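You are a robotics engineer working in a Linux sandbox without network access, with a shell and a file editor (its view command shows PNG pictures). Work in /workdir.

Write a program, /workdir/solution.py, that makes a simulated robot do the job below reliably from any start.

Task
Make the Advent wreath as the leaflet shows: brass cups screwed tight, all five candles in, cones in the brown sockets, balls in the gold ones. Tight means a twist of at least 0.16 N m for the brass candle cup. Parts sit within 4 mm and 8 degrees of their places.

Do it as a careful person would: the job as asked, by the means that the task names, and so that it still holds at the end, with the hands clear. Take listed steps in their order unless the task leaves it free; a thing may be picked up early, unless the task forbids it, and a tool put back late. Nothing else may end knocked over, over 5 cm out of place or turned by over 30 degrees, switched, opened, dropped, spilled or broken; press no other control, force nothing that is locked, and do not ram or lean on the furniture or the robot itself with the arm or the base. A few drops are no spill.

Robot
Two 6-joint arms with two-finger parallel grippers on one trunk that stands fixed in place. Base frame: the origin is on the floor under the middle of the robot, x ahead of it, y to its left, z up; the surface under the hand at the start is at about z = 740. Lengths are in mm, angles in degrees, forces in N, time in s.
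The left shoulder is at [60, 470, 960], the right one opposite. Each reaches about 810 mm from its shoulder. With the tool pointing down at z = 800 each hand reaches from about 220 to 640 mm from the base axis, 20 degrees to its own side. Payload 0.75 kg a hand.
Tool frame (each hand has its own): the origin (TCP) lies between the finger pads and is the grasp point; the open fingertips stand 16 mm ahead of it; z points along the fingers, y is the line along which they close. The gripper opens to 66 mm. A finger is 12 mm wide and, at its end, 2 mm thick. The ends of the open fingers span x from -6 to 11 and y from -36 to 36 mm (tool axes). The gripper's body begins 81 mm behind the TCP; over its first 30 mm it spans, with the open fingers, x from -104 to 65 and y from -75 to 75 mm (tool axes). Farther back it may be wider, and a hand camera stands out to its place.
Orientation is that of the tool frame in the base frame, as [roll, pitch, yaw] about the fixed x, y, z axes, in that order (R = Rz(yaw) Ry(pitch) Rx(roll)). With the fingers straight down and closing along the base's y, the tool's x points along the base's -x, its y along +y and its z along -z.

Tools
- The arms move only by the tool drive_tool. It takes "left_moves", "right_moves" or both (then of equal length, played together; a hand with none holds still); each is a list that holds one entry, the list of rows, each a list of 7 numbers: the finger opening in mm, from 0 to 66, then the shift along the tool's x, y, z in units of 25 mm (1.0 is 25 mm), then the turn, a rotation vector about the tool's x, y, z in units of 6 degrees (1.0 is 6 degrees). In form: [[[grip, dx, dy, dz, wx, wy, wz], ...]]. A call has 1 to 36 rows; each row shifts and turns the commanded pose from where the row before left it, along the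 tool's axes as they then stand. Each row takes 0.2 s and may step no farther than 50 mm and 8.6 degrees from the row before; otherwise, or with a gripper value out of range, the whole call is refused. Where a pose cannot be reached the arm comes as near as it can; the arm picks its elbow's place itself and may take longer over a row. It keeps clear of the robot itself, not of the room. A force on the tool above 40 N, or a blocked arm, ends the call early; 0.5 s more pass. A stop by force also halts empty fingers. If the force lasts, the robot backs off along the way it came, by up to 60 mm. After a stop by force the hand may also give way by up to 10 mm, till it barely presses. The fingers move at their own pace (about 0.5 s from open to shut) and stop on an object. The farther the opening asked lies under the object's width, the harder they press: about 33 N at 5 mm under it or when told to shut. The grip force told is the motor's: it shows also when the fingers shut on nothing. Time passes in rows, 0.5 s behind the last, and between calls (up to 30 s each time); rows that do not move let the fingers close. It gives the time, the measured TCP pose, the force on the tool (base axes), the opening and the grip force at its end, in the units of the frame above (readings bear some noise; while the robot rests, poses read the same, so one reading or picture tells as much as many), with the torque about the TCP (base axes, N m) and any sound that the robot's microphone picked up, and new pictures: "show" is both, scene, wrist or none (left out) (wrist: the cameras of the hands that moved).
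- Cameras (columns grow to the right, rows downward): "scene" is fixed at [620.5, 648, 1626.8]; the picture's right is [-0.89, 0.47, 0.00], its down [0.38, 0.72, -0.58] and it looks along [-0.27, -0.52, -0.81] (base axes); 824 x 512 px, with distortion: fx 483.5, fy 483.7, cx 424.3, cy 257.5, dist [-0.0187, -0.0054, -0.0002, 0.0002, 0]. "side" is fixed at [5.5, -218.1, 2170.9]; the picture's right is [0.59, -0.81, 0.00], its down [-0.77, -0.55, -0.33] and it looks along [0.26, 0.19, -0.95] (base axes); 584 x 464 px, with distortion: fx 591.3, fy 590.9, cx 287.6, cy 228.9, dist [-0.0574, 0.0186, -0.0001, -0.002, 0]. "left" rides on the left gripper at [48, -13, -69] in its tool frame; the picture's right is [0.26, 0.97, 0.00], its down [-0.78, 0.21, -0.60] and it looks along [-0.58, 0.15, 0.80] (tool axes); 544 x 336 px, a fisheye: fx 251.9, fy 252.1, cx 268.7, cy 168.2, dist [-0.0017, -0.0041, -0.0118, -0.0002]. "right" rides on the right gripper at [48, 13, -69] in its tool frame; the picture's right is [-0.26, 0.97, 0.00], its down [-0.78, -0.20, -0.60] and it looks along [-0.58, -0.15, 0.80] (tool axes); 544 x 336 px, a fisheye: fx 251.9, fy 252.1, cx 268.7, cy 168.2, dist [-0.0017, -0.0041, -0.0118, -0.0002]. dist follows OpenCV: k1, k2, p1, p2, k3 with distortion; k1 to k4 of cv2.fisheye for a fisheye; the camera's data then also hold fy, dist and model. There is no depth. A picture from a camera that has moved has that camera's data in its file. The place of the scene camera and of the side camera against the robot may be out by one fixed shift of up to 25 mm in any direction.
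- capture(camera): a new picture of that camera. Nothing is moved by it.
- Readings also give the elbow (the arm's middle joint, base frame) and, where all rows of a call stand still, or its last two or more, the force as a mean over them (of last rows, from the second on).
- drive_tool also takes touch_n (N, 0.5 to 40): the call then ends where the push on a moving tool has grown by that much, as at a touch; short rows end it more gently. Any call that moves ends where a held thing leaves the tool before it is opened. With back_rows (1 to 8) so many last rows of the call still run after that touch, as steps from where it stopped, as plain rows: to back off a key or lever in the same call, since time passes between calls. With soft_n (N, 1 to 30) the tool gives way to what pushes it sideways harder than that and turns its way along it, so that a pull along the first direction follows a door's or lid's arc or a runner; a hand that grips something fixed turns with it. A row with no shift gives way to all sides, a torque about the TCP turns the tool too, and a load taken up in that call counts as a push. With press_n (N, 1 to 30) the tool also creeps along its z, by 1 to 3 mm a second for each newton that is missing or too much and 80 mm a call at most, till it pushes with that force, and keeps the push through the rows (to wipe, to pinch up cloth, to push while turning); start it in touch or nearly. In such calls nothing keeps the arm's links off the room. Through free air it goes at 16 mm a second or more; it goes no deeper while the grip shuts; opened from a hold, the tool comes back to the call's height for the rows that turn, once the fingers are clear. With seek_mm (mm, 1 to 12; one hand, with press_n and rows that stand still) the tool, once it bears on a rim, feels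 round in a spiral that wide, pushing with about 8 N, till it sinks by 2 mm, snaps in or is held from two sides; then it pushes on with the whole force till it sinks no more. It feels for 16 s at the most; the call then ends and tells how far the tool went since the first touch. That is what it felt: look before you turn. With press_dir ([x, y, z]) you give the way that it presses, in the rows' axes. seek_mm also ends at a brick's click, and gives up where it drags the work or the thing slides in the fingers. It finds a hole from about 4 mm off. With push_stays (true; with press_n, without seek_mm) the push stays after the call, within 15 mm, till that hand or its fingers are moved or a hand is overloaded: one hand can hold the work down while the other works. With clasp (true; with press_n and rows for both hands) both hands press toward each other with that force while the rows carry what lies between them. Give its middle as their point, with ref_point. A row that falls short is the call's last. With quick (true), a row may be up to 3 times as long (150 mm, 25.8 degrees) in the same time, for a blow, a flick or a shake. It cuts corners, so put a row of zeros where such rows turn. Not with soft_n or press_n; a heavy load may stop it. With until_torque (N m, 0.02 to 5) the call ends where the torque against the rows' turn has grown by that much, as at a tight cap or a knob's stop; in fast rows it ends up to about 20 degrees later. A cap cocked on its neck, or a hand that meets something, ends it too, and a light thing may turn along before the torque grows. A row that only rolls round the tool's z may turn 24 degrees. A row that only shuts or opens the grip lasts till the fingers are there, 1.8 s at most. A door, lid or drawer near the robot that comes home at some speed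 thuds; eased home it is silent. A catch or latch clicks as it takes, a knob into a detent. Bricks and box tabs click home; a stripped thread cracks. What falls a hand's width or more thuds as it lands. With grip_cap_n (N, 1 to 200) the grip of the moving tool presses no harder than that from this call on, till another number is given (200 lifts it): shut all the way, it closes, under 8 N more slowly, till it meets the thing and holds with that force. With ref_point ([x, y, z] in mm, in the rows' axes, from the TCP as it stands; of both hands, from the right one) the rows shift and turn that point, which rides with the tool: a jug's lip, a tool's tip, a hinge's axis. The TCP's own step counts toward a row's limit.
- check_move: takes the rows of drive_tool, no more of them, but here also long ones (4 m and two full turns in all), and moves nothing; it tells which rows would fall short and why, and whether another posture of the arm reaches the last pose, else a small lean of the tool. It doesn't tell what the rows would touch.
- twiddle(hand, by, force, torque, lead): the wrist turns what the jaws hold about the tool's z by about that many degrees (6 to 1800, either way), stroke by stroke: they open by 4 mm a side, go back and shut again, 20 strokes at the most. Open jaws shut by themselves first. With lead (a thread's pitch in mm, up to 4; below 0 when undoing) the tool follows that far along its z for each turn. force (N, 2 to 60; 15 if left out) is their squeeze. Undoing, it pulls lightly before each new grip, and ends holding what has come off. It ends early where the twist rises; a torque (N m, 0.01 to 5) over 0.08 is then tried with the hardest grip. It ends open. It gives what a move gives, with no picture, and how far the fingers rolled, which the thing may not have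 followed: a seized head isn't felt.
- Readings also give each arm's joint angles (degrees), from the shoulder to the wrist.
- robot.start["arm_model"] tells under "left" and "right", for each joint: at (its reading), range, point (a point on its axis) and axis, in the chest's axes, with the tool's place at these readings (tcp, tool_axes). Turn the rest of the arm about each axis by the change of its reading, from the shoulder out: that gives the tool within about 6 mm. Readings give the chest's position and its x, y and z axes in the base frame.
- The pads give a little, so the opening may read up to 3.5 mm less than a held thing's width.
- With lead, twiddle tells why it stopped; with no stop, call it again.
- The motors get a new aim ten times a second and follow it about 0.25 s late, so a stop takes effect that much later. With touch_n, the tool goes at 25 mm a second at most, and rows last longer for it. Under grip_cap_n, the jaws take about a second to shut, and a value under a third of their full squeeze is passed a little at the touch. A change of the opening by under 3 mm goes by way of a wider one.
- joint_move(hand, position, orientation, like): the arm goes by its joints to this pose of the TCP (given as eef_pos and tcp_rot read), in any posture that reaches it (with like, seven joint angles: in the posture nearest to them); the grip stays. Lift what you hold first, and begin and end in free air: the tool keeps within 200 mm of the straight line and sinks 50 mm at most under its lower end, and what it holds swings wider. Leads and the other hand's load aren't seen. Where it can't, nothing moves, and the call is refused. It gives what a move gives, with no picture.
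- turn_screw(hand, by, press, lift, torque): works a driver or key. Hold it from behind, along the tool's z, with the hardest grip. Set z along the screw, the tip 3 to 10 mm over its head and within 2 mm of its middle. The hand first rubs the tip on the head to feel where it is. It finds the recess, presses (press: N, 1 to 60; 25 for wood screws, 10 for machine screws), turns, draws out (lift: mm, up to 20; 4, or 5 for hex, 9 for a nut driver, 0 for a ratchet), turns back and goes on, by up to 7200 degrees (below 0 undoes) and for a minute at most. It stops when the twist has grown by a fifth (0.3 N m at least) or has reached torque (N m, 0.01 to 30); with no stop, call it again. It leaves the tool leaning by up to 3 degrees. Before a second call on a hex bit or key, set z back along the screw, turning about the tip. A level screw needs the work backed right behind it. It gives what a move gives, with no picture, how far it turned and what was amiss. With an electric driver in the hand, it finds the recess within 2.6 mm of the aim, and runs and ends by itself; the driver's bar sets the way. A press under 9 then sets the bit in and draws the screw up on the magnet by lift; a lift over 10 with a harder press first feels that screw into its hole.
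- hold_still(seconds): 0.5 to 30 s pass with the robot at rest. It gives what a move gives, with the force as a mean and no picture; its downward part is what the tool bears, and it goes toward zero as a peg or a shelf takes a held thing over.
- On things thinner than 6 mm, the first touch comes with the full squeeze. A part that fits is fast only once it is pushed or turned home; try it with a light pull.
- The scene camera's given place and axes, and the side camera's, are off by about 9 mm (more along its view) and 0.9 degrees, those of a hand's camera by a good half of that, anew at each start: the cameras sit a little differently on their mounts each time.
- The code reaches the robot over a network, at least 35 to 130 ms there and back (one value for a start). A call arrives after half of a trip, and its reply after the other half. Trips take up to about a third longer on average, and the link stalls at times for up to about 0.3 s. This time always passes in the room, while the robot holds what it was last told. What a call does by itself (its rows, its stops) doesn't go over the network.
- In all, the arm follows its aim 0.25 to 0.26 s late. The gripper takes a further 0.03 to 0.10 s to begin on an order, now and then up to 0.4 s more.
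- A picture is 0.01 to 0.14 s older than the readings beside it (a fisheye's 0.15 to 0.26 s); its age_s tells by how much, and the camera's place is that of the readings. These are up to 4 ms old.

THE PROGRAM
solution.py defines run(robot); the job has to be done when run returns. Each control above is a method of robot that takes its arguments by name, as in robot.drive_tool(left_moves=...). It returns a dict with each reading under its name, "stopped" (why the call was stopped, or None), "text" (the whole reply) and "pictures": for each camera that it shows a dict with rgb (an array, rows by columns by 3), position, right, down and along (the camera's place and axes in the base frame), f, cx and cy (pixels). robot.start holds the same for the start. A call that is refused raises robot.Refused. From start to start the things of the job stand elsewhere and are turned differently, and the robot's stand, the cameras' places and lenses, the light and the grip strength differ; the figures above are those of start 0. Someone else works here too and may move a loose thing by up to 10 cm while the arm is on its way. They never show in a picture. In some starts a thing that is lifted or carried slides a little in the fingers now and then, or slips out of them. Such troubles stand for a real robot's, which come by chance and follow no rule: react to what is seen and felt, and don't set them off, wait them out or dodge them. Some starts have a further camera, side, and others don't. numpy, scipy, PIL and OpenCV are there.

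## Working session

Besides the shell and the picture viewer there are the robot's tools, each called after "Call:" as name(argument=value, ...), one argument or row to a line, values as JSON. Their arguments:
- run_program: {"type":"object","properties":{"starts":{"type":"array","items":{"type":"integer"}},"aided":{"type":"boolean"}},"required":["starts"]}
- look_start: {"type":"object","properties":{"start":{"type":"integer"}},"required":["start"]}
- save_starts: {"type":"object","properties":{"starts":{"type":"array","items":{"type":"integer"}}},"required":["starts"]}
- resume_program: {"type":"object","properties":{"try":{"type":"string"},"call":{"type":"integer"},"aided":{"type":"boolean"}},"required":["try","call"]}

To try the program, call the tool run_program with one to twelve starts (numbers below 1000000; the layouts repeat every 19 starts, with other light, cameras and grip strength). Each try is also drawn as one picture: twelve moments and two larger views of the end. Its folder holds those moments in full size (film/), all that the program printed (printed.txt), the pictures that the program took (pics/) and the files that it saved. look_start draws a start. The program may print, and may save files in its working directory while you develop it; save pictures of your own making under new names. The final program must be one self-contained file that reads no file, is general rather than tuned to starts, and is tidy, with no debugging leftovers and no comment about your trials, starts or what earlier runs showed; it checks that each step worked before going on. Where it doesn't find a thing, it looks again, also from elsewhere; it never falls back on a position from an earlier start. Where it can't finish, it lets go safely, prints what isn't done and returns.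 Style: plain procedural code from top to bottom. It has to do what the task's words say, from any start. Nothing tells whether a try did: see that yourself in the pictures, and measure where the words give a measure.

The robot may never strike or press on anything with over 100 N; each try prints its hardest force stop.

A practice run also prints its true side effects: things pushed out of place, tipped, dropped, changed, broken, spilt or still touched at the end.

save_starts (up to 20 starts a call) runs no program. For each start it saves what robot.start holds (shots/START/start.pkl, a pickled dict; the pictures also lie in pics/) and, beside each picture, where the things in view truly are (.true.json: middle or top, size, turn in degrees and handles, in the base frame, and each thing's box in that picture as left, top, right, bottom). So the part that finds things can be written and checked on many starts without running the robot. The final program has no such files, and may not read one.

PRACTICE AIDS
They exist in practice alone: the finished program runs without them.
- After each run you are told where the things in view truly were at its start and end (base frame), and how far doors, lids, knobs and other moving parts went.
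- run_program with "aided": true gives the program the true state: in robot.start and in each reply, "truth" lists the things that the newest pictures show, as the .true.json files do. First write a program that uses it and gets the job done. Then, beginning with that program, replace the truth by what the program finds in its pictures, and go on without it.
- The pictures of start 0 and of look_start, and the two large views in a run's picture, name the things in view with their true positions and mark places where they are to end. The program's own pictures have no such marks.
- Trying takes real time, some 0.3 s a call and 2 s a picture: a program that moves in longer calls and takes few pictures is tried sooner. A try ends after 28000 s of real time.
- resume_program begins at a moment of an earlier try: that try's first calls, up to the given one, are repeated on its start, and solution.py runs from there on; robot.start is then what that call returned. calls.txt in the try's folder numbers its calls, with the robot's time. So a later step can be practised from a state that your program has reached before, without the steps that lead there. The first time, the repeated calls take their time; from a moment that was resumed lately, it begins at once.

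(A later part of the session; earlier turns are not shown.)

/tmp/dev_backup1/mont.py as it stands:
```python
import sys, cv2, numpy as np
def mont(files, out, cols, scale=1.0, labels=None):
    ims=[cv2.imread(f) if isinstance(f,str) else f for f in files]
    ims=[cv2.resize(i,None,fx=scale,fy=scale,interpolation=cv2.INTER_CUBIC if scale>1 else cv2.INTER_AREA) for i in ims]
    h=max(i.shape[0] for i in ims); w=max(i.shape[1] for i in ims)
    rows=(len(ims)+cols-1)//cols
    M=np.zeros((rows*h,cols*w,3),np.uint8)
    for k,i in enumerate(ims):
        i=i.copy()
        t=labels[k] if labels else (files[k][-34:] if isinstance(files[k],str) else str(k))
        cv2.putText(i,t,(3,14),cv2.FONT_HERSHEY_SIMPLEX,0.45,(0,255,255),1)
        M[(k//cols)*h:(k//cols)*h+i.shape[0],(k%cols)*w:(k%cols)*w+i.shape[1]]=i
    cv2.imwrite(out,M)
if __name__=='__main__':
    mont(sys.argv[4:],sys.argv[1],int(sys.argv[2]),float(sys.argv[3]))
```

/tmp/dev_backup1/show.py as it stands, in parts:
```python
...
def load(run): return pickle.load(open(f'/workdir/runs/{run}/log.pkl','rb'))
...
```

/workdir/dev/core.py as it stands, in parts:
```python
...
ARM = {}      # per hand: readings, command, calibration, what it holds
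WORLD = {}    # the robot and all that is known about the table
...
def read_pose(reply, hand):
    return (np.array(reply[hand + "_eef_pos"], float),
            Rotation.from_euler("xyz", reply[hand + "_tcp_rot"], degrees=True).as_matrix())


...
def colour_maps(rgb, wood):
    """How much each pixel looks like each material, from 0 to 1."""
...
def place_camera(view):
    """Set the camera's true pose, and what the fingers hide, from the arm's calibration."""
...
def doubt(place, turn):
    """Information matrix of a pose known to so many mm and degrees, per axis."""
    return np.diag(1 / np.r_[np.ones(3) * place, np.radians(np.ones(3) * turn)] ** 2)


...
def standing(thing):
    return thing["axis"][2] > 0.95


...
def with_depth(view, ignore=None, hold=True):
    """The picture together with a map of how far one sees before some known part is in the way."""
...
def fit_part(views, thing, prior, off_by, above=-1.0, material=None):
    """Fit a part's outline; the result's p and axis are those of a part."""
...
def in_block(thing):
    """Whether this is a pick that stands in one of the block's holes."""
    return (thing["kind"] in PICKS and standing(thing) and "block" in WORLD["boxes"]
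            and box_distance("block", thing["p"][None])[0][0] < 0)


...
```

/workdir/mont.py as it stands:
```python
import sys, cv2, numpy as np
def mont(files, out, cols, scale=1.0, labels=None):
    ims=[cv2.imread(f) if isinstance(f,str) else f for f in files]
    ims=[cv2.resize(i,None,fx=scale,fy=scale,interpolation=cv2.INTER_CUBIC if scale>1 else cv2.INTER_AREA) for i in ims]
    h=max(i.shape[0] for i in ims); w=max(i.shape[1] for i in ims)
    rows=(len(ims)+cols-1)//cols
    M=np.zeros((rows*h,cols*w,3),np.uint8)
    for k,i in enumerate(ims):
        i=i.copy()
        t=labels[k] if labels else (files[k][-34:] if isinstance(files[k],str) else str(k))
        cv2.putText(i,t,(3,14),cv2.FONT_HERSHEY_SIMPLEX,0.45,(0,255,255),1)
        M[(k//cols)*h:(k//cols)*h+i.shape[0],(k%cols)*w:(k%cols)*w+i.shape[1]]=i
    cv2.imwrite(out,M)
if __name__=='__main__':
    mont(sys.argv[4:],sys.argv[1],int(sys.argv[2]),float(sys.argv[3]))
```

View /workdir/v/m1.png

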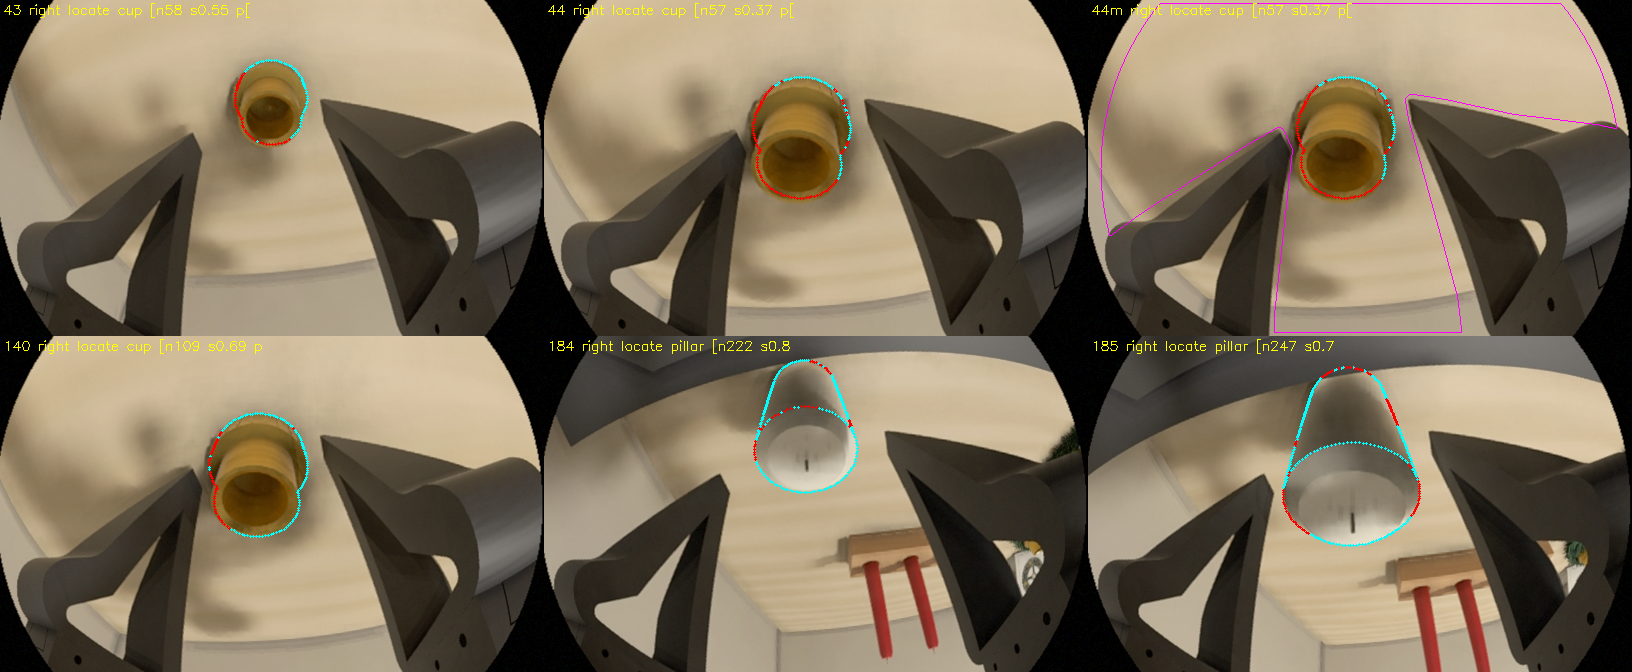

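```bash
cd /workdir/dev; for s in 0 3 29 31; do echo == $s; grep -B4 -E "TROUBLE" ../runs/019_start$s/debug.txt | grep -v follow | cut -c1-200; done; grep -h -o -E "row [0-9]+: [a-z' ]+" ../runs/01[6-9]*/replies.txt | sed 's/row [0-9]*//' | sort | uniq -c; grep -l "robot's body" ../runs/01[6-9]*/replies.txt
```

```text
== 0
c103 t130 #32 surveyed
c103 t130  pick right cup [ 634.9  -255.4   739.71] [0. 0. 1.] None 12
c106 t157 #33 right locate cup [n0 s0.00 p[ 634.9 -255.4  739.7] sp[7. 7. 1.]] [ 634.9  -255.4   739.71] [0. 0. 1.]
c106 t157  TROUBLE a cup is not where it was thought to be
== 3
c169 t269 #42 placed cup [n92 s0.99 p[346.4  19.8 762.9] sp[0.3 0.3 0.9]] [-0.23 -0.12  0.89] 1.31 [('fir wr', [427.0, -67.0, 759.0], -92.0, 0, [740.0, 778.0]), ('brass ', [345.0, 23.0, 780.0], -128.0
c169 t269  pick right cup [ 346.84 -436.5   739.71] [0. 0. 1.] None 0
c173 t277 #43 right locate cup [n0 s0.00 p[ 346.8 -436.5  739.7] sp[7. 7. 1.]] [ 346.84 -436.5   739.71] [0. 0. 1.]
c173 t277  TROUBLE a cup is not where it was thought to be
--
c545 t823 #102 right ring [n368 s0.88 p[430.6 -65.3 740.4] sp[0.1 0.1 0.2]] [-0.13  0.13 14.34]
c545 t823  ring turn 16.37 -2.37 [('fir wr', [429.0, -62.0, 759.0], -75.0, 0, [740.0, 778.0])]
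c545 t823  TROUBLE no loose pillar is within reach
== 29
c469 t690 #88 right locate pillar [n157 s0.61 p[ 208.7 -410.1  738.6] sp[0.1 0.1 0.8]] [ 209.81 -408.53  739.21] [-0.01  0.01  1.  ]
c472 t692 #89 right locate pillar [n168 s0.43 p[ 207.  -409.   738.2] sp[0.1 0.1 0.2]] [ 208.69 -410.11  738.59] [0.   0.01 1.  ]
c472 t692  TROUBLE a pillar is not where it was thought to be
--
c922 t1264     lower [ -0.42  -0.32 -16.89] [-3.6 -8.5 -0.4]
c923 t1264     lower [ -0.39   1.03 -18.09] [-4.7 -9.7  3.5]
c924 t1265     lower [ -0.28   1.03 -18.09] [-1.8 -5.2  5.4]
c924 t1265  try candle [ -0.44   0.66 -18.09]
c926 t1268  TROUBLE the right hand cannot reach [290.  79. 952.]
== 31
c170 t264 #42 placed cup [n81 s0.88 p[351.2  19.6 763.4] sp[0.4 0.2 1. ]] [-0.37 -0.19  1.37] 1.48 [('fir wr', [436.0, -63.0, 759.0], -89.0, 0, [740.0, 778.0]), ('brass ', [348.0, 21.0, 780.0], -63.0,
c170 t264  pick right cup [ 426.59 -456.55  739.48] [0. 0. 1.] None 0
c174 t271 #43 right locate cup [n0 s0.00 p[ 426.6 -456.6  739.5] sp[7. 7. 1.]] [ 426.59 -456.55  739.48] [0. 0. 1.]
c174 t271  TROUBLE a cup is not where it was thought to be
--
c406 t622 #85 right locate cup [n145 s0.76 p[ 755.7 -333.4  742.5] sp[0.2 0.1 0.1]] [ 756.28 -333.31  741.91] [-0.  0.  1.]
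c406 t622     miss [-0.46 -1.14 -4.82]
c407 t624     miss [0.17 0.07 1.89]
c408 t625     gripped 38.40 32.30
c408 t625  TROUBLE the fingers did not close well on a cup
     12 : the arm would meet the robot's body
../runs/016_start6/replies.txt
../runs/019_start9/replies.txt
```

```bash
cd /workdir/dev; ./lg 019_start31 'lower|held|ring \[' 180 | sed -n '/c393/,/c470/p' | head -50; grep -E "part (cup|pillar)" ../runs/019_start31/debug.txt | cut -c1-120;  grep -E "part (cup|pillar)" ../runs/019_start3/debug.txt | cut -c1-120; python3 dv.py 019_start29 3 1.0 88 89 89r; cp ../v/m1.png ../v/m2.png;  python3 dv.py 019_start31 3 1.0 84 85 85r
```

```text
c103 t132  part cup [ 426.59 -456.55  739.48] [0. 0. 1.] 0.87 0.92
c103 t132  part cup [ 393.91 -285.3   739.88] [0. 0. 1.] 0.76 0.80
c103 t132  part cup [ 752.98 -336.11  740.03] [0. 0. 1.] 0.79 0.55
c103 t132  part cup [ 267.08 -322.88  739.89] [0. 0. 1.] 0.66 0.53
c103 t132  part pillar [ 300.35 -492.09  738.83] [0. 0. 1.] 0.83 0.52
c222 t336  part cup [ 369.25 -520.73  739.26] [0. 0. 1.] 0.67 0.63
c222 t336  part cup [ 267.86 -322.88  740.02] [0. 0. 1.] 0.70 0.62
c222 t336  part pillar [ 300.65 -491.78  739.04] [0. 0. 1.] 0.87 0.55
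c222 t336  part cup [ 750.77 -337.02  740.08] [0. 0. 1.] 0.92 0.51
c456 t685  part pillar [ 300.33 -492.12  739.52] [0. 0. 1.] 0.84 0.49
c456 t685  part cup [ 755.37 -334.89  739.74] [0. 0. 1.] 0.76 0.40
c103 t138  part cup [ 346.84 -436.5   739.71] [0. 0. 1.] 0.72 0.80
c103 t138  part cup [ 418.22 -362.    739.71] [0. 0. 1.] 0.76 0.79
c103 t138  part cup [ 690.26 -286.68  739.8 ] [0. 0. 1.] 0.84 0.62
c103 t138  part pillar [ 608.69 -388.61  739.85] [0. 0. 1.] 0.88 0.40
c103 t138  part cup [ 257.11 -329.28  740.11] [0. 0. 1.] 0.60 0.40
c221 t343  part cup [ 332.11 -365.3   740.11] [0. 0. 1.] 0.59 0.60
c221 t343  part cup [ 691.2  -286.6   739.81] [0. 0. 1.] 0.77 0.68
c221 t343  part cup [ 257.93 -329.24  740.19] [0. 0. 1.] 0.64 0.50
c593 t884  part pillar [ 607.94 -388.24  740.03] [0. 0. 1.] 0.69 0.38
```

View /workdir/v/m2.png

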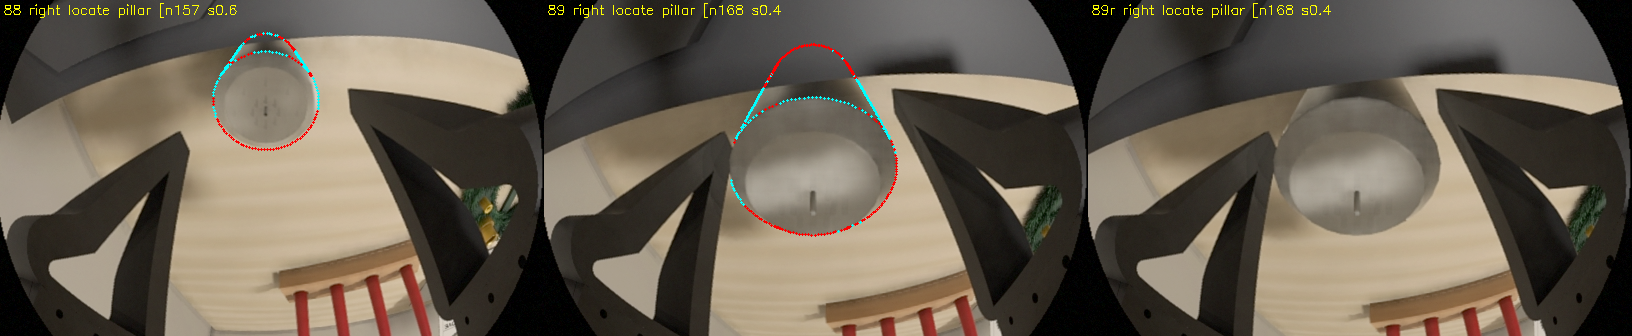

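View /workdir/v/m1.png

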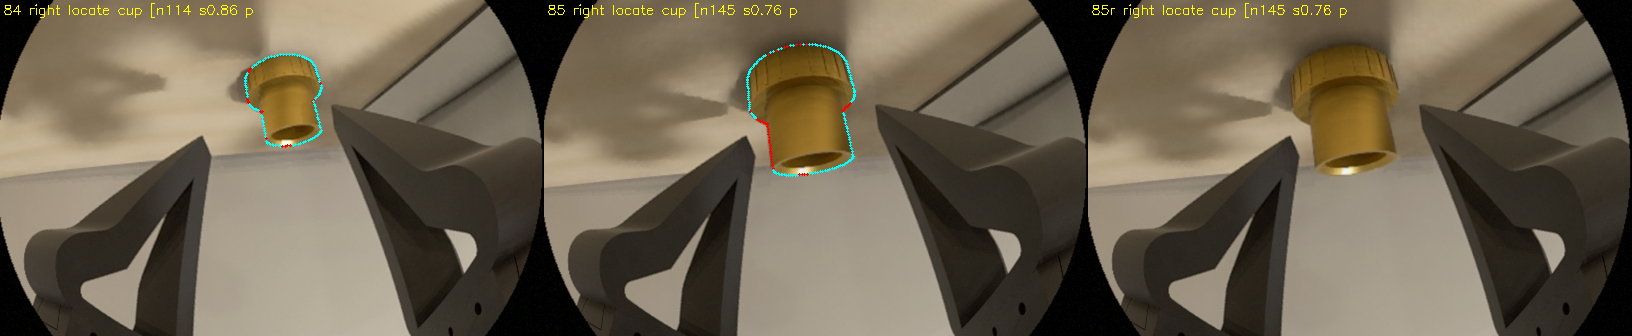

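```bash
cd /workdir/dev; ./lg 019_start31_ 'lower|held|ring \[' 180 2>/dev/null| head -0;  grep -v -E "follow|lower|seated|  part|survey" ../runs/019_start31/debug.txt | awk -F'[c ]' '$2>=398 && $2<=510' | cut -c1-170
```

```text
c399 t609 #83 right ring [n304 s0.83 p[438.2 -60.9 740.5] sp[0.1 0.1 0.2]] [ -0.01   0.04 -91.68]
c399 t609  ring turn -93.01 2.33 [('fir wr', [436.0, -58.0, 759.0], 179.0, 0, [740.0, 778.0])]
c399 t609  pick right cup [ 750.77 -337.02  740.08] [0. 0. 1.] None 40
c402 t620 #84 right locate cup [n114 s0.86 p[ 756.3 -333.3  741.9] sp[0.4 0.2 0.3]] [ 750.77 -337.02  740.08] [-0. -0.  1.]
c406 t622 #85 right locate cup [n145 s0.76 p[ 755.7 -333.4  742.5] sp[0.2 0.1 0.1]] [ 756.28 -333.31  741.91] [-0.  0.  1.]
c406 t622     miss [-0.46 -1.14 -4.82]
c407 t624     miss [0.17 0.07 1.89]
c408 t625     gripped 38.40 32.30
c408 t625  TROUBLE the fingers did not close well on a cup
c456 t685  quarters [1222, 1085, 1041, 1085] [np.float64(0.84), np.float64(0.75), np.float64(0.74), np.float64(0.76)]
c456 t685  find ring [n1222 s0.84 p[437.6 -62.2 739.4] sp[0.2 0.1 0.2]] [ -0.11   0.15 -91.64]
c456 t685  leaflet [636. -40. 740.] -3.00 140.19
c456 t685  box rack [ 515. -410.  740.] 87.00 0.44
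c456 t685  box block [405. 275. 740.] 0.00 0.69
c456 t685  pick right cup [ 755.37 -334.89  739.74] [0. 0. 1.] None 40
c459 t713 #100 right locate cup [n116 s0.88 p[ 758.2 -332.5  741.9] sp[0.4 0.2 0.3]] [ 755.37 -334.89  739.74] [-0.  0.  1.]
c463 t716 #101 right locate cup [n130 s0.69 p[ 757.7 -332.2  742.5] sp[0.2 0.1 0.1]] [ 758.23 -332.52  741.94] [-0. -0.  1.]
c463 t716     miss [ 1.92 -0.21 -1.52]
c464 t717     miss [ 0.06 -0.37 -3.02]
c465 t718     miss [-0.92 -0.03 -1.91]
c466 t720     gripped 27.30 32.60
c469 t722 #102 right held cup [n118 s0.91 p[ 756.1 -333.1  784.4] sp[0.2 0.2 0.1]] [118, 116]  [19.04  0.   28.55] [18.48 -0.06 27.14] [-0.68  0.   -0.74] 27.30
c469 t722  set down [ 360. -280.  740.] [0. 0. 1.]
c472 t730 #103 right held cup [n105 s0.81 p[ 360.3 -281.   771.4] sp[0.2 0.2 0.2]] [105, 104]  [18.48 -0.06 27.14] [18.67 -0.04 26.77] [-0.68  0.01 -0.73] 27.30
c478 t736  pick right cup [ 360. -280.  740.] [0. 0. 1.] None 0
c481 t744 #104 right locate cup [n106 s0.99 p[ 361.5 -280.1  740.6] sp[0.3 0.2 0.6]] [ 360. -280.  740.] [-0.  0.  1.]
c484 t746 #105 right locate cup [n145 s0.94 p[ 361.1 -280.6  741.8] sp[0.2 0.1 0.3]] [ 361.53 -280.13  740.55] [-0.01  0.    1.  ]
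c484 t746     miss [ 0.43 -1.17 -0.96]
c485 t747     miss [ 0.65  0.34 -0.96]
c486 t749     gripped 28.20 33.20
c489 t751 #106 right held cup [n93 s0.99 p[ 362.2 -279.2  787.5] sp[0.5 0.2 0.7]] [93, 93]  [-0.9  -0.   34.96] [-1.19  0.2  35.  ] [ 0.03  0.   -1.  ] 28.20
c489 t751  place right cup 2
c489 t751     landmarks 1.82 2.02
c492 t756 #107 right held cup [n66 s0.70 p[ 537.6 -131.1  802.7] sp[0.1 0.1 0.1]] [66, 69, 80]  [-1.19  0.2  35.  ] [-1.19  0.2  35.  ] [ 0.03  0.   -1.  ] 28.20
c492 t756 #107 right ring [n112 s0.69 p[438.6 -59.5 741.1] sp[0.2 0.2 0.4]] [  0.03  -0.04 -91.59]
c496 t759 #108 right held cup [n75 s0.81 p[ 522.5 -148.6  780.3] sp[0.1 0.1 0.1]] [75, 75, 72]  [-1.19  0.2  35.  ] [-1.19  0.2  35.  ] [ 0.03  0.   -1.  ] 28.20
c496 t759 #108 right ring [n96 s0.74 p[438.4 -59.3 741. ] sp[0.2 0.3 0.3]] [  0.05   0.03 -91.62]
c496 t759     miss [-0.63  0.32 -6.79]
c497 t761     miss [-2.4  -0.64 -4.78]
c498 t761     miss [-2.31 -0.64 -4.59]
c499 t762     miss [-2.21 -0.64 -4.39]
c507 t768 #109 right held cup [n73 s0.78 p[ 522.3 -148.2  767.1] sp[0.1 0.1 0.1]] [73, 78, 78]  [-1.19  0.2  35.  ] [-1.19  0.2  35.  ] [ 0.03  0.   -1.  ] 28.20
c507 t768  try cup [ 0.32 -0.22 -4.51]
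```

```bash
cd /workdir/dev; cat > b1.py <<'E'
import pickle,glob,numpy as np,core
from core import *
for run in ['016_start6','019_start9']:
    f=open(f'/workdir/runs/{run}/raw.pkl','rb'); k=0
    while True:
        try: n,name,kw,r,cmd=pickle.load(f)
        except EOFError: break
        if "robot's body" in r['text']:
            hand='left' if 'left_moves' in kw else 'right'
            p,R=read_pose(r,hand)
            print(run,n,hand,p,r[hand+'_tcp_rot'],r[hand+'_joint angles'],'motor',p+R@[-100,0,-117],'cam',p+R@[55,13,-83], r[hand+'_grip_width'], [l for l in r['text'].split('\n') if 'body' in l][0][-70:])
            k+=1
            if k>2: break
E
python3 b1.py
```

```text
016_start6 366 right [ 219.1 -404.   785.1] [-179.1, 12.7, -17.4] [13.9, 4.8, 0.0, 151.3, 12.9, 35.0, -159.9] motor [ 150.   -384.27  921.21] cam [ 283.39 -439.14  853.77] 49.8  the arm would meet the robot's body; short by 6.0 mm and 0.0 degrees)
016_start6 369 right [ 219.7 -403.2  783.8] [-179.0, 12.5, -17.4] [14.2, 5.1, 0.0, 151.3, 13.0, 34.5, -159.7] motor [ 150.09 -383.52  919.65] cam [ 283.71 -438.4   852.69] 49.8  the arm would meet the robot's body; short by 4.0 mm and 0.0 degrees)
016_start6 370 right [ 220.  -403.   782.4] [-179.0, 12.5, -17.6] [14.2, 5.5, 0.0, 151.3, 13.2, 34.1, -159.7] motor [ 150.46 -383.08  918.25] cam [ 283.89 -438.42  851.29] 49.8  the arm would meet the robot's body; short by 3.0 mm and 0.0 degrees)
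019_start9 801 right [ 215.7 -463.   838. ] [-175.1, 6.6, -164.3] [7.6, -24.8, 0.0, 162.5, -6.7, 35.3, -2.7] motor [ 295.73 -430.12  965.29] cam [ 148.65 -461.03  912.72] 65.9  the arm would meet the robot's body; short by 5.0 mm and 0.0 degrees)
019_start9 855 right [ 215.9 -464.4  838.4] [-175.1, 6.6, -164.2] [6.9, -25.0, 0.0, 162.4, -6.7, 35.5, -3.5] motor [ 295.87 -431.38  965.69] cam [ 148.85 -462.54  913.12] 65.9  the arm would meet the robot's body; short by 8.0 mm and 0.0 degrees)
019_start9 909 right [ 214.4 -462.4  840. ] [-175.1, 6.8, -165.0] [7.9, -25.9, 0.0, 162.5, -6.8, 36.3, -1.5] motor [ 294.39 -430.62  967.59] cam [ 147.13 -459.68  914.5 ] 65.9  the arm would meet the robot's body; short by 9.0 mm and 0.0 degrees)
```

```bash
cd /workdir/dev; for f in ../runs/01[4-9]*/debug.txt; do grep -H -E "TROUBLE" $f | sed -E 's/.*runs\/([^/]*)\/debug.txt:c[0-9]+ t[0-9]+ +TROUBLE/\1/' ; done | sed -E 's/\[.*//' | sort | uniq -c | awk '{$1=$1};1' | cut -c1-110 | grep -v -E "^[0-9]+ 01[45]_" ; grep -l "left the tool" ../runs/*/replies.txt; cat g4.py | head -50
```

```text
5 016_start0 the candle did not go into its place
2 016_start1 a part slipped out of the right hand
3 016_start1 the candle did not go into its place
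1 016_start2 the candle could not be lined up with its place
1 016_start2 the candle did not go into its place
1 016_start2 the left hand cannot reach
1 016_start2 the right hand cannot reach
1 016_start2 the ring does not turn
4 016_start3 no loose pillar is within reach
1 016_start3 the ring does not turn
2 016_start4 a ball is not where it was thought to be
2 016_start4 no loose ball is within reach
1 016_start4 the ball did not go into its place
4 016_start5 no loose ball is within reach
1 016_start5 the ball does not sit right
1 016_start6 the candle could not be lined up with its place
3 016_start6 the candle did not go into its place
1 016_start6 the ring was not found
4 016_start7 a cup is not where it was thought to be
1 016_start7 the cup does not sit right
7 017_start10 a pillar is not where it was thought to be
6 017_start11 a ball is not where it was thought to be
4 017_start11 no loose cone is within reach
2 017_start12 a part slipped out of the right hand
1 017_start13 a cup is not where it was thought to be
5 017_start13 the candle could not be lined up with its place
1 017_start13 the right hand cannot reach
1 017_start13 the ring was not found
1 017_start14 no loose cone is within reach
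4 017_start15 the candle could not be lined up with its place
3 017_start15 the ring was not found
1 017_start8 a ball is not where it was thought to be
3 017_start8 the candle could not be lined up with its place
2 017_start8 the right hand cannot reach
2 017_start8 the ring was not found
3 017_start9 a pillar is not where it was thought to be
5 017_start9 no loose cone is within reach
1 017_start9 no loose pillar is within reach
2 017_start9 the cone could not be lined up with its place
2 018_start13 a cup is not where it was thought to be
1 018_start13 the candle does not sit right
1 018_start15 a part slipped out of the right hand
1 018_start15 the candle does not sit right
1 018_start16 the candle does not sit right
7 018_start17 the ring was not found
1 018_start7 a cup is not where it was thought to be
1 018_start7 the ball does not sit right
3 018_start7 the candle does not sit right
6 018_start7 the right hand cannot reach
1 018_start7 the stem of the held ball does not show
1 019_start0 a cup is not where it was thought to be
1 019_start29 a pillar is not where it was thought to be
1 019_start29 the right hand cannot reach
1 019_start3 a cup is not where it was thought to be
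1 019_start3 no loose pillar is within reach
1 019_start31 a cup is not where it was thought to be
1 019_start31 the fingers did not close well on a cup
6 019_start9 a cup is not where it was thought to be
7 019_start9 the fingers did not get round a pillar
../runs/006_start1/replies.txt
../runs/013_start0/replies.txt
../runs/014_start0/replies.txt
../runs/016_start1/replies.txt
../runs/017_start12/replies.txt
../runs/018_start15/replies.txt
from c1 import *
core.DEBUG=lambda *a:None
run,kind=sys.argv[1:3]
i=max(int(l.split('#')[1].split()[0]) for l in open(rundir(run)+'/debug.txt') if 'surveyed' in l); getview(run,i)
print(WORLD['leaflet'][0],[(t['kind'],t['p'].round(),t['axis'].round(1)) for t in WORLD['things'] if t['place'] is None and t['kind'] in (kind,'candle')][:6])
for th in loose(kind):
  for h in SIDE:
    for a in (ANGLES[kind] if standing(th) else SHIFT_ANGLES):
        cl=clearance_gauge(h,narrow(kind),(th,)); o=[]
        for R in attitudes(h,th,a):
            q=joints_for(h,grip_point(th,R),R); o.append('-' if q is None else '%d'%cl(q))
        if o and set(o)!={'-'}: print(h,a,' '.join(o),choose_grasp(h,th,a) is not None)
```

```bash
cd /workdir/dev; for r in 006_start1 013_start0 014_start0 016_start1 017_start12 018_start15; do echo == $r; grep "left the tool" ../runs/$r/replies.txt | cut -c1-260; for c in $(grep "left the tool" ../runs/$r/replies.txt | cut -d' ' -f1 | tr -d c); do grep -E " pick |gripped" ../runs/$r/debug.txt | awk -F'[c ]' -v c=$c '$2<c' | tail -2 | cut -c1-120; done; done; for f in ../runs/01[7-9]*/debug.txt; do n=$(grep -c SLID $f); echo -n "$(basename $(dirname $f)):$n "; done
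```

```text
== 006_start1
c96 t107.0 drive_tool right {'right_moves': 9} pos[332.7, -186.9, 829.4] F[3.6, 3.8, -1.2] T[0.03, 0.1, 0.01] g0.3/21.1 stopped in row 8 (right hand): the held thing left the tool; the commanded pose is now the measured one ['stopped in row 8 (right hand): the
c83 t88  pick cup [ 344. -350.  740.] 0 (14.0, np.float64(22.90576965841719))
== 013_start0
c224 t321.5 drive_tool right {'right_moves': 16} pos[626.8, -250.6, 934.3] F[-10.0, -4.8, -1.0] T[0.13, 0.01, 0.06] g0.0/25.8 stopped in row 8 (right hand): the held thing left the tool; the commanded pose is now the measured one ['stopped in row 8 (right hand
c211 t286  pick right cup [ 634.15 -255.14  739.97] None 12
c220 t317     gripped 27.80 33.30
== 014_start0
c330 t470.0 drive_tool right {'right_moves': 21} pos[338.7, -206.6, 864.0] F[1.1, 1.3, 0.3] T[-0.03, 0.04, -0.02] g0.0/26.0 stopped in row 12 (right hand): the held thing left the tool; the commanded pose is now the measured one ['stopped in row 12 (right hand
c318 t451  pick right cup [ 405.05 -284.01  739.58] None 0
c326 t464     gripped 27.60 32.90
== 016_start1
c177 t259.4 drive_tool right {'right_moves': 11} pos[303.8, -255.6, 859.2] F[3.3, 2.5, -0.6] T[-0.01, 0.03, -0.04] g0.2/21.2 stopped in row 7 (right hand): the held thing left the tool; the commanded pose is now the measured one ['stopped in row 7 (right hand)
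c427 t623.9 drive_tool right {'right_moves': 31} pos[316.7, -410.1, 857.0] F[0.1, 0.4, 1.9] T[0.07, -0.03, 0.03] g0.0/21.6 stopped in row 17 (right hand): the held thing left the tool; the commanded pose is now the measured one ['stopped in row 17 (right hand)
c164 t243  pick right cup [ 340.93 -350.8   739.61] [0. 0. 1.] None 0
c173 t255     gripped 27.20 29.50
c414 t602  pick right cup [ 277.99 -557.87  740.01] [0. 0. 1.] None 24
c423 t617     gripped 28.00 29.20
== 017_start12
c107 t144.3 drive_tool right {'right_moves': 2} pos[394.3, -284.4, 819.3] F[1.1, 0.1, -1.2] T[0.05, -0.01, 0.01] g0.4/17.2 stopped in row 2 (right hand): the held thing left the tool; the commanded pose is now the measured one ['stopped in row 2 (right hand): 
c430 t602.2 drive_tool right {'right_moves': 2} pos[749.1, -330.4, 815.9] F[-7.3, -1.3, 0.3] T[0.04, -0.07, -0.01] g0.0/25.5 stopped in row 2 (right hand): the held thing left the tool; the commanded pose is now the measured one ['stopped in row 2 (right hand)
c97 t117  pick right cup [ 394.96 -285.32  739.57] [0. 0. 1.] None 0
c105 t142     gripped 27.60 33.10
c418 t583  pick right cup [ 753.65 -338.6   740.2 ] [0. 0. 1.] None 40
c428 t600     gripped 27.50 33.20
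== 018_start15
c456 t684.3 drive_tool right {'right_moves': 14} pos[420.0, -141.2, 898.1] F[6.1, 4.4, -0.5] T[0.05, 0.05, -0.08] g0.0/24.6 stopped in row 12 (right hand): the held thing left the tool; the commanded pose is now the measured one ['stopped in row 12 (right hand
c444 t668  pick right pillar [ 339.8  -396.6   739.43] [0. 0. 1.] None 0
c452 t679     gripped 49.00 32.70
017_start10:4 017_start11:7 017_start12:12 017_start13:3 017_start14:4 017_start15:4 017_start8:2 017_start9:4 018_start13:4 018_start15:2 018_start16:1 018_start17:4 018_start18:3 018_start5:5 018_start7:10 018_start8:2 019_start0:6 019_start1:1 019_start17:4 019_start2:4 019_start29:6 019_start3:4 019_start30:1 019_start31:1 019_start4:1 019_start6:7 019_start7:2 019_start9:5 
```

```bash
cd /workdir/dev; cat c1.py | head -20; cat > b2.py <<'E'
from dv import *
import re,collections
core.DEBUG=lambda *a:None
def vec(s): return np.array(s.split(),float)
res=collections.defaultdict(list)
for d in sorted(glob.glob('/workdir/runs/019_*')):
    run=d.split('/')[-1]; first=True
    for l in open(d+'/debug.txt'):
        m=re.search(r'#(\d+) \w+ locate (\w+) \[n(\d+) s(\S+) p\[(.*?)\] sp.*?\]\] \[(.*?)\] \[(.*?)\]',l)
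        if ' pick ' in l or 'placed' in l: first=True
        if not m: continue
        off=7 if first else 2.5; first=False
        if int(m[3])<10: continue
        v=pickle.load(open(f'{d}/dbg/{int(m[1]):03d}.pkl','rb'))
        rgb=cv2.imdecode(v['png'],1); ARM.update(v['ARM']); WORLD.update(v['WORLD']); v['image']=rgb.astype(np.float32); v['maps']=colour_maps(rgb,v['ARM'][v['hand']]['wood']); place_camera(v)
        th=min([t for t in WORLD['things'] if t['kind']==m[2]],key=lambda t:np.linalg.norm(t['p']-vec(m[6])))
        if th['place'] is not None or not standing(th): continue
        w=[with_depth(v,th)]; above=30.0 if m[2]=="candle" else 24.0 if in_block(th) else -1.0
        fs=[fit_part(w,th,doubt([off,off,z],0.7),off,above) for z in (1,3)]
        if m[2]=='pillar':
            pe=core.part_edges; core.part_edges=lambda *a:(lambda eye:[(P,M,'any',k) for P,M,_,k in pe(*a)(eye)])
            fs.append(fit_part(w,th,doubt([off,off,3],0.7),off,above)); core.part_edges=pe
            print(run,m[1],[(round(f['share'],2),f['p'].round(1)) for f in fs])
        res[m[2],off].append([f['share'] for f in fs[:2]]+list(fs[1]['p']-fs[0]['p']))
for k,r in res.items():
    r=np.array(r); print(k,len(r),'share mean',r[:,:2].mean(0),'min',r[:,:2].min(0),'p10',np.percentile(r[:,:2],10,axis=0),'dz mean/std/max',r[:,4].mean().round(2),r[:,4].std().round(2),np.abs(r[:,4]).max().round(2))
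E
python3 b2.py | sed 's/np.float64//g; s/array//g' | awk '!/start9 (2|3)[0-9][0-9]/'
```

```text
from dv import *
import os; sys.path.insert(0,'/workdir'); from tr import truth
def surveys(run):
    ids=[int(l.split()[2][1:]) for l in open(rundir(run)+'/debug.txt') if ' survey' in l and '#' in l]
    return ids
def chroma(v):
    x=cv2.GaussianBlur(v['image'],(0,0),0.7)/np.float32(ARM[v['hand']]['wood'])+0.05
    return np.log(x[...,0]/x[...,1]),np.log(x[...,1]/x[...,2]),x.mean(2)
RUNS=['006_start1','006_start2','007_start5','011_start9','011_start0']
if __name__=='__main__':
  ims=[]
  for run in RUNS:
    s=int(run.split('start')[1]); T=truth(s); P=np.array([t['centre'] for t in T if 'pillar' in t['name']][0])
    vs=[getview(run,i) for i in surveys(run)]
    vs=sorted([v for v in vs if shows(v,'pillar',np.r_[P[:2],740])],key=lambda v:np.linalg.norm(v['c']-P))[:2]
    row=[]
    for v in vs+vs[:1]*(2-len(vs)):
        u=project(v,P).round().astype(int); w,y,l=chroma(v)
        def crop(a): return cv2.resize(cv2.getRectSubPix(np.float32(a),(90,90),(float(u[0]),float(u[1]))),None,fx=2,fy=2)
        g=lambda a:np.repeat(np.clip(crop(a),0,255)[...,None],3,2)
019_start0 100 [((0.69), ([ 377.6, -416.1,  738.7])), ((0.68), ([ 377.5, -416. ,  738.1])), ((0.75), ([ 377.4, -415.9,  737.9]))]
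019_start0 101 [((0.72), ([ 378.3, -415.6,  738.7])), ((0.72), ([ 378.3, -415.6,  738.7])), ((0.79), ([ 378.2, -415.6,  738.3]))]
019_start1 85 [((0.75), ([ 388.5, -479.6,  738.7])), ((0.75), ([ 388.5, -479.6,  738.3])), ((0.91), ([ 388.5, -479.5,  737.7]))]
019_start1 86 [((0.74), ([ 389.4, -479.5,  738.8])), ((0.74), ([ 389.4, -479.5,  738.8])), ((0.85), ([ 389.4, -479.5,  738.6]))]
019_start17 88 [((0.93), ([ 403.7, -503.6,  738.1])), ((0.93), ([ 403.7, -503.5,  738. ])), ((0.93), ([ 403.7, -503.5,  738. ]))]
019_start17 89 [((0.8), ([ 404.3, -503. ,  738.9])), ((0.78), ([ 404.3, -503. ,  738.9])), ((0.88), ([ 404.3, -503.1,  738.8]))]
019_start2 85 [((0.87), ([ 679.9, -442.1,  737.4])), ((0.88), ([ 680.1, -442.2,  737. ])), ((0.92), ([ 680.1, -442.2,  737. ]))]
019_start2 86 [((0.65), ([ 679.6, -442. ,  737.1])), ((0.66), ([ 679.6, -442. ,  737. ])), ((0.85), ([ 679.8, -442.1,  737.1]))]
019_start29 88 [((0.61), ([ 208.7, -410.1,  738.6])), ((0.64), ([ 208.6, -410.1,  737. ])), ((0.77), ([ 208.7, -410.2,  736.4]))]
019_start29 89 [((0.43), ([ 207. , -409. ,  738.2])), ((0.42), ([ 207. , -409. ,  738.2])), ((0.64), ([ 207. , -408.9,  738.2]))]
019_start29 104 [((0.89), ([ 207.4, -409. ,  737.9])), ((0.89), ([ 207.3, -409. ,  737.8])), ((0.9), ([ 207.4, -409. ,  737.7]))]
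019_start29 105 [((0.81), ([ 205.6, -408.9,  738.4])), ((0.8), ([ 205.6, -408.9,  738.4])), ((0.83), ([ 205.6, -409. ,  738.4]))]
019_start3 117 [((0.77), ([ 612.3, -385.6,  740.2])), ((0.77), ([ 612.3, -385.6,  740.3])), ((0.9), ([ 612.3, -385.6,  740.1]))]
019_start3 118 [((0.78), ([ 612.2, -385.9,  741.3])), ((0.78), ([ 612.2, -385.9,  741.3])), ((0.89), ([ 612.2, -385.9,  741.2]))]
019_start30 73 [((0.74), ([ 372.1, -493.4,  738.3])), ((0.74), ([ 372.1, -493.4,  738. ])), ((0.86), ([ 372.1, -493.4,  737.8]))]
019_start30 74 [((0.76), ([ 372.3, -493.4,  738.4])), ((0.76), ([ 372.3, -493.4,  738.4])), ((0.87), ([ 372.3, -493.4,  738.2]))]
019_start31 120 [((0.76), ([ 301.2, -492. ,  739.5])), ((0.75), ([ 301.2, -492. ,  739.2])), ((0.86), ([ 301.2, -492. ,  738.4]))]
019_start31 121 [((0.75), ([ 300.9, -492.3,  739.8])), ((0.75), ([ 300.9, -492.3,  739.8])), ((0.85), ([ 300.9, -492.3,  739.8]))]
019_start4 85 [((0.75), ([ 403.3, -420.9,  739. ])), ((0.75), ([ 403.3, -420.9,  738.7])), ((0.84), ([ 403.2, -420.9,  738.2]))]
019_start4 86 [((0.79), ([ 403.6, -420.8,  738.5])), ((0.79), ([ 403.6, -420.8,  738.5])), ((0.82), ([ 403.6, -420.8,  738.5]))]
019_start6 85 [((0.72), ([ 367.3, -411.4,  738.6])), ((0.72), ([ 367.3, -411.4,  738.3])), ((0.89), ([ 367.2, -411.5,  737.8]))]
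019_start6 86 [((0.71), ([ 367.2, -411.1,  738. ])), ((0.72), ([ 367.2, -411.1,  738. ])), ((0.79), ([ 367.2, -411.1,  738. ]))]
019_start7 94 [((0.86), ([ 494. , -375.4,  739.4])), ((0.86), ([ 494. , -375.4,  739.5])), ((0.89), ([ 494. , -375.4,  739.4]))]
019_start7 95 [((0.79), ([ 494.5, -375.7,  740.2])), ((0.78), ([ 494.5, -375.7,  740.3])), ((0.83), ([ 494.5, -375.7,  740.2]))]
019_start9 184 [((0.84), ([ 224.7, -454.2,  737.7])), ((0.84), ([ 224.7, -454.2,  737.3])), ((0.89), ([ 224.7, -454.2,  737.2]))]
019_start9 185 [((0.71), ([ 225.8, -454.8,  738.4])), ((0.71), ([ 225.7, -454.8,  738.4])), ((0.78), ([ 225.8, -454.9,  738.3]))]
('cup', 7) 56 share mean [0.84 0.9 ] min [0.47 0.59] p10 [0.55 0.81] dz mean/std/max 0.84 1.59 5.26
('cup', 2.5) 56 share mean [0.84 0.89] min [0.37 0.69] p10 [0.56 0.8 ] dz mean/std/max 0.61 1.31 4.85
('pillar', 7) 19 share mean [0.79 0.8 ] min [0.61 0.64] p10 [0.71 0.71] dz mean/std/max -0.42 0.33 1.57
('pillar', 2.5) 19 share mean [0.72 0.72] min [0.43 0.42] p10 [0.67 0.67] dz mean/std/max 0.01 0.03 0.06
('cone', 7) 48 share mean [0.88 0.88] min [0.66 0.66] p10 [0.74 0.73] dz mean/std/max 0.34 0.65 1.83
('cone', 2.5) 48 share mean [0.85 0.86] min [0.55 0.55] p10 [0.7  0.71] dz mean/std/max 0.1 0.55 2.64
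('ball', 7) 48 share mean [0.87 0.89] min [0.6  0.68] p10 [0.7  0.74] dz mean/std/max -0.56 0.74 3.91
('ball', 2.5) 48 share mean [0.89 0.89] min [0.64 0.61] p10 [0.76 0.76] dz mean/std/max 0.02 0.04 0.21
('candle', 7) 48 share mean [0.97 0.97] min [0.85 0.83] p10 [0.93 0.93] dz mean/std/max 1.21 0.78 3.9
('candle', 2.5) 48 share mean [0.87 0.88] min [0.77 0.78] p10 [0.81 0.82] dz mean/std/max 0.29 0.94 2.57
```

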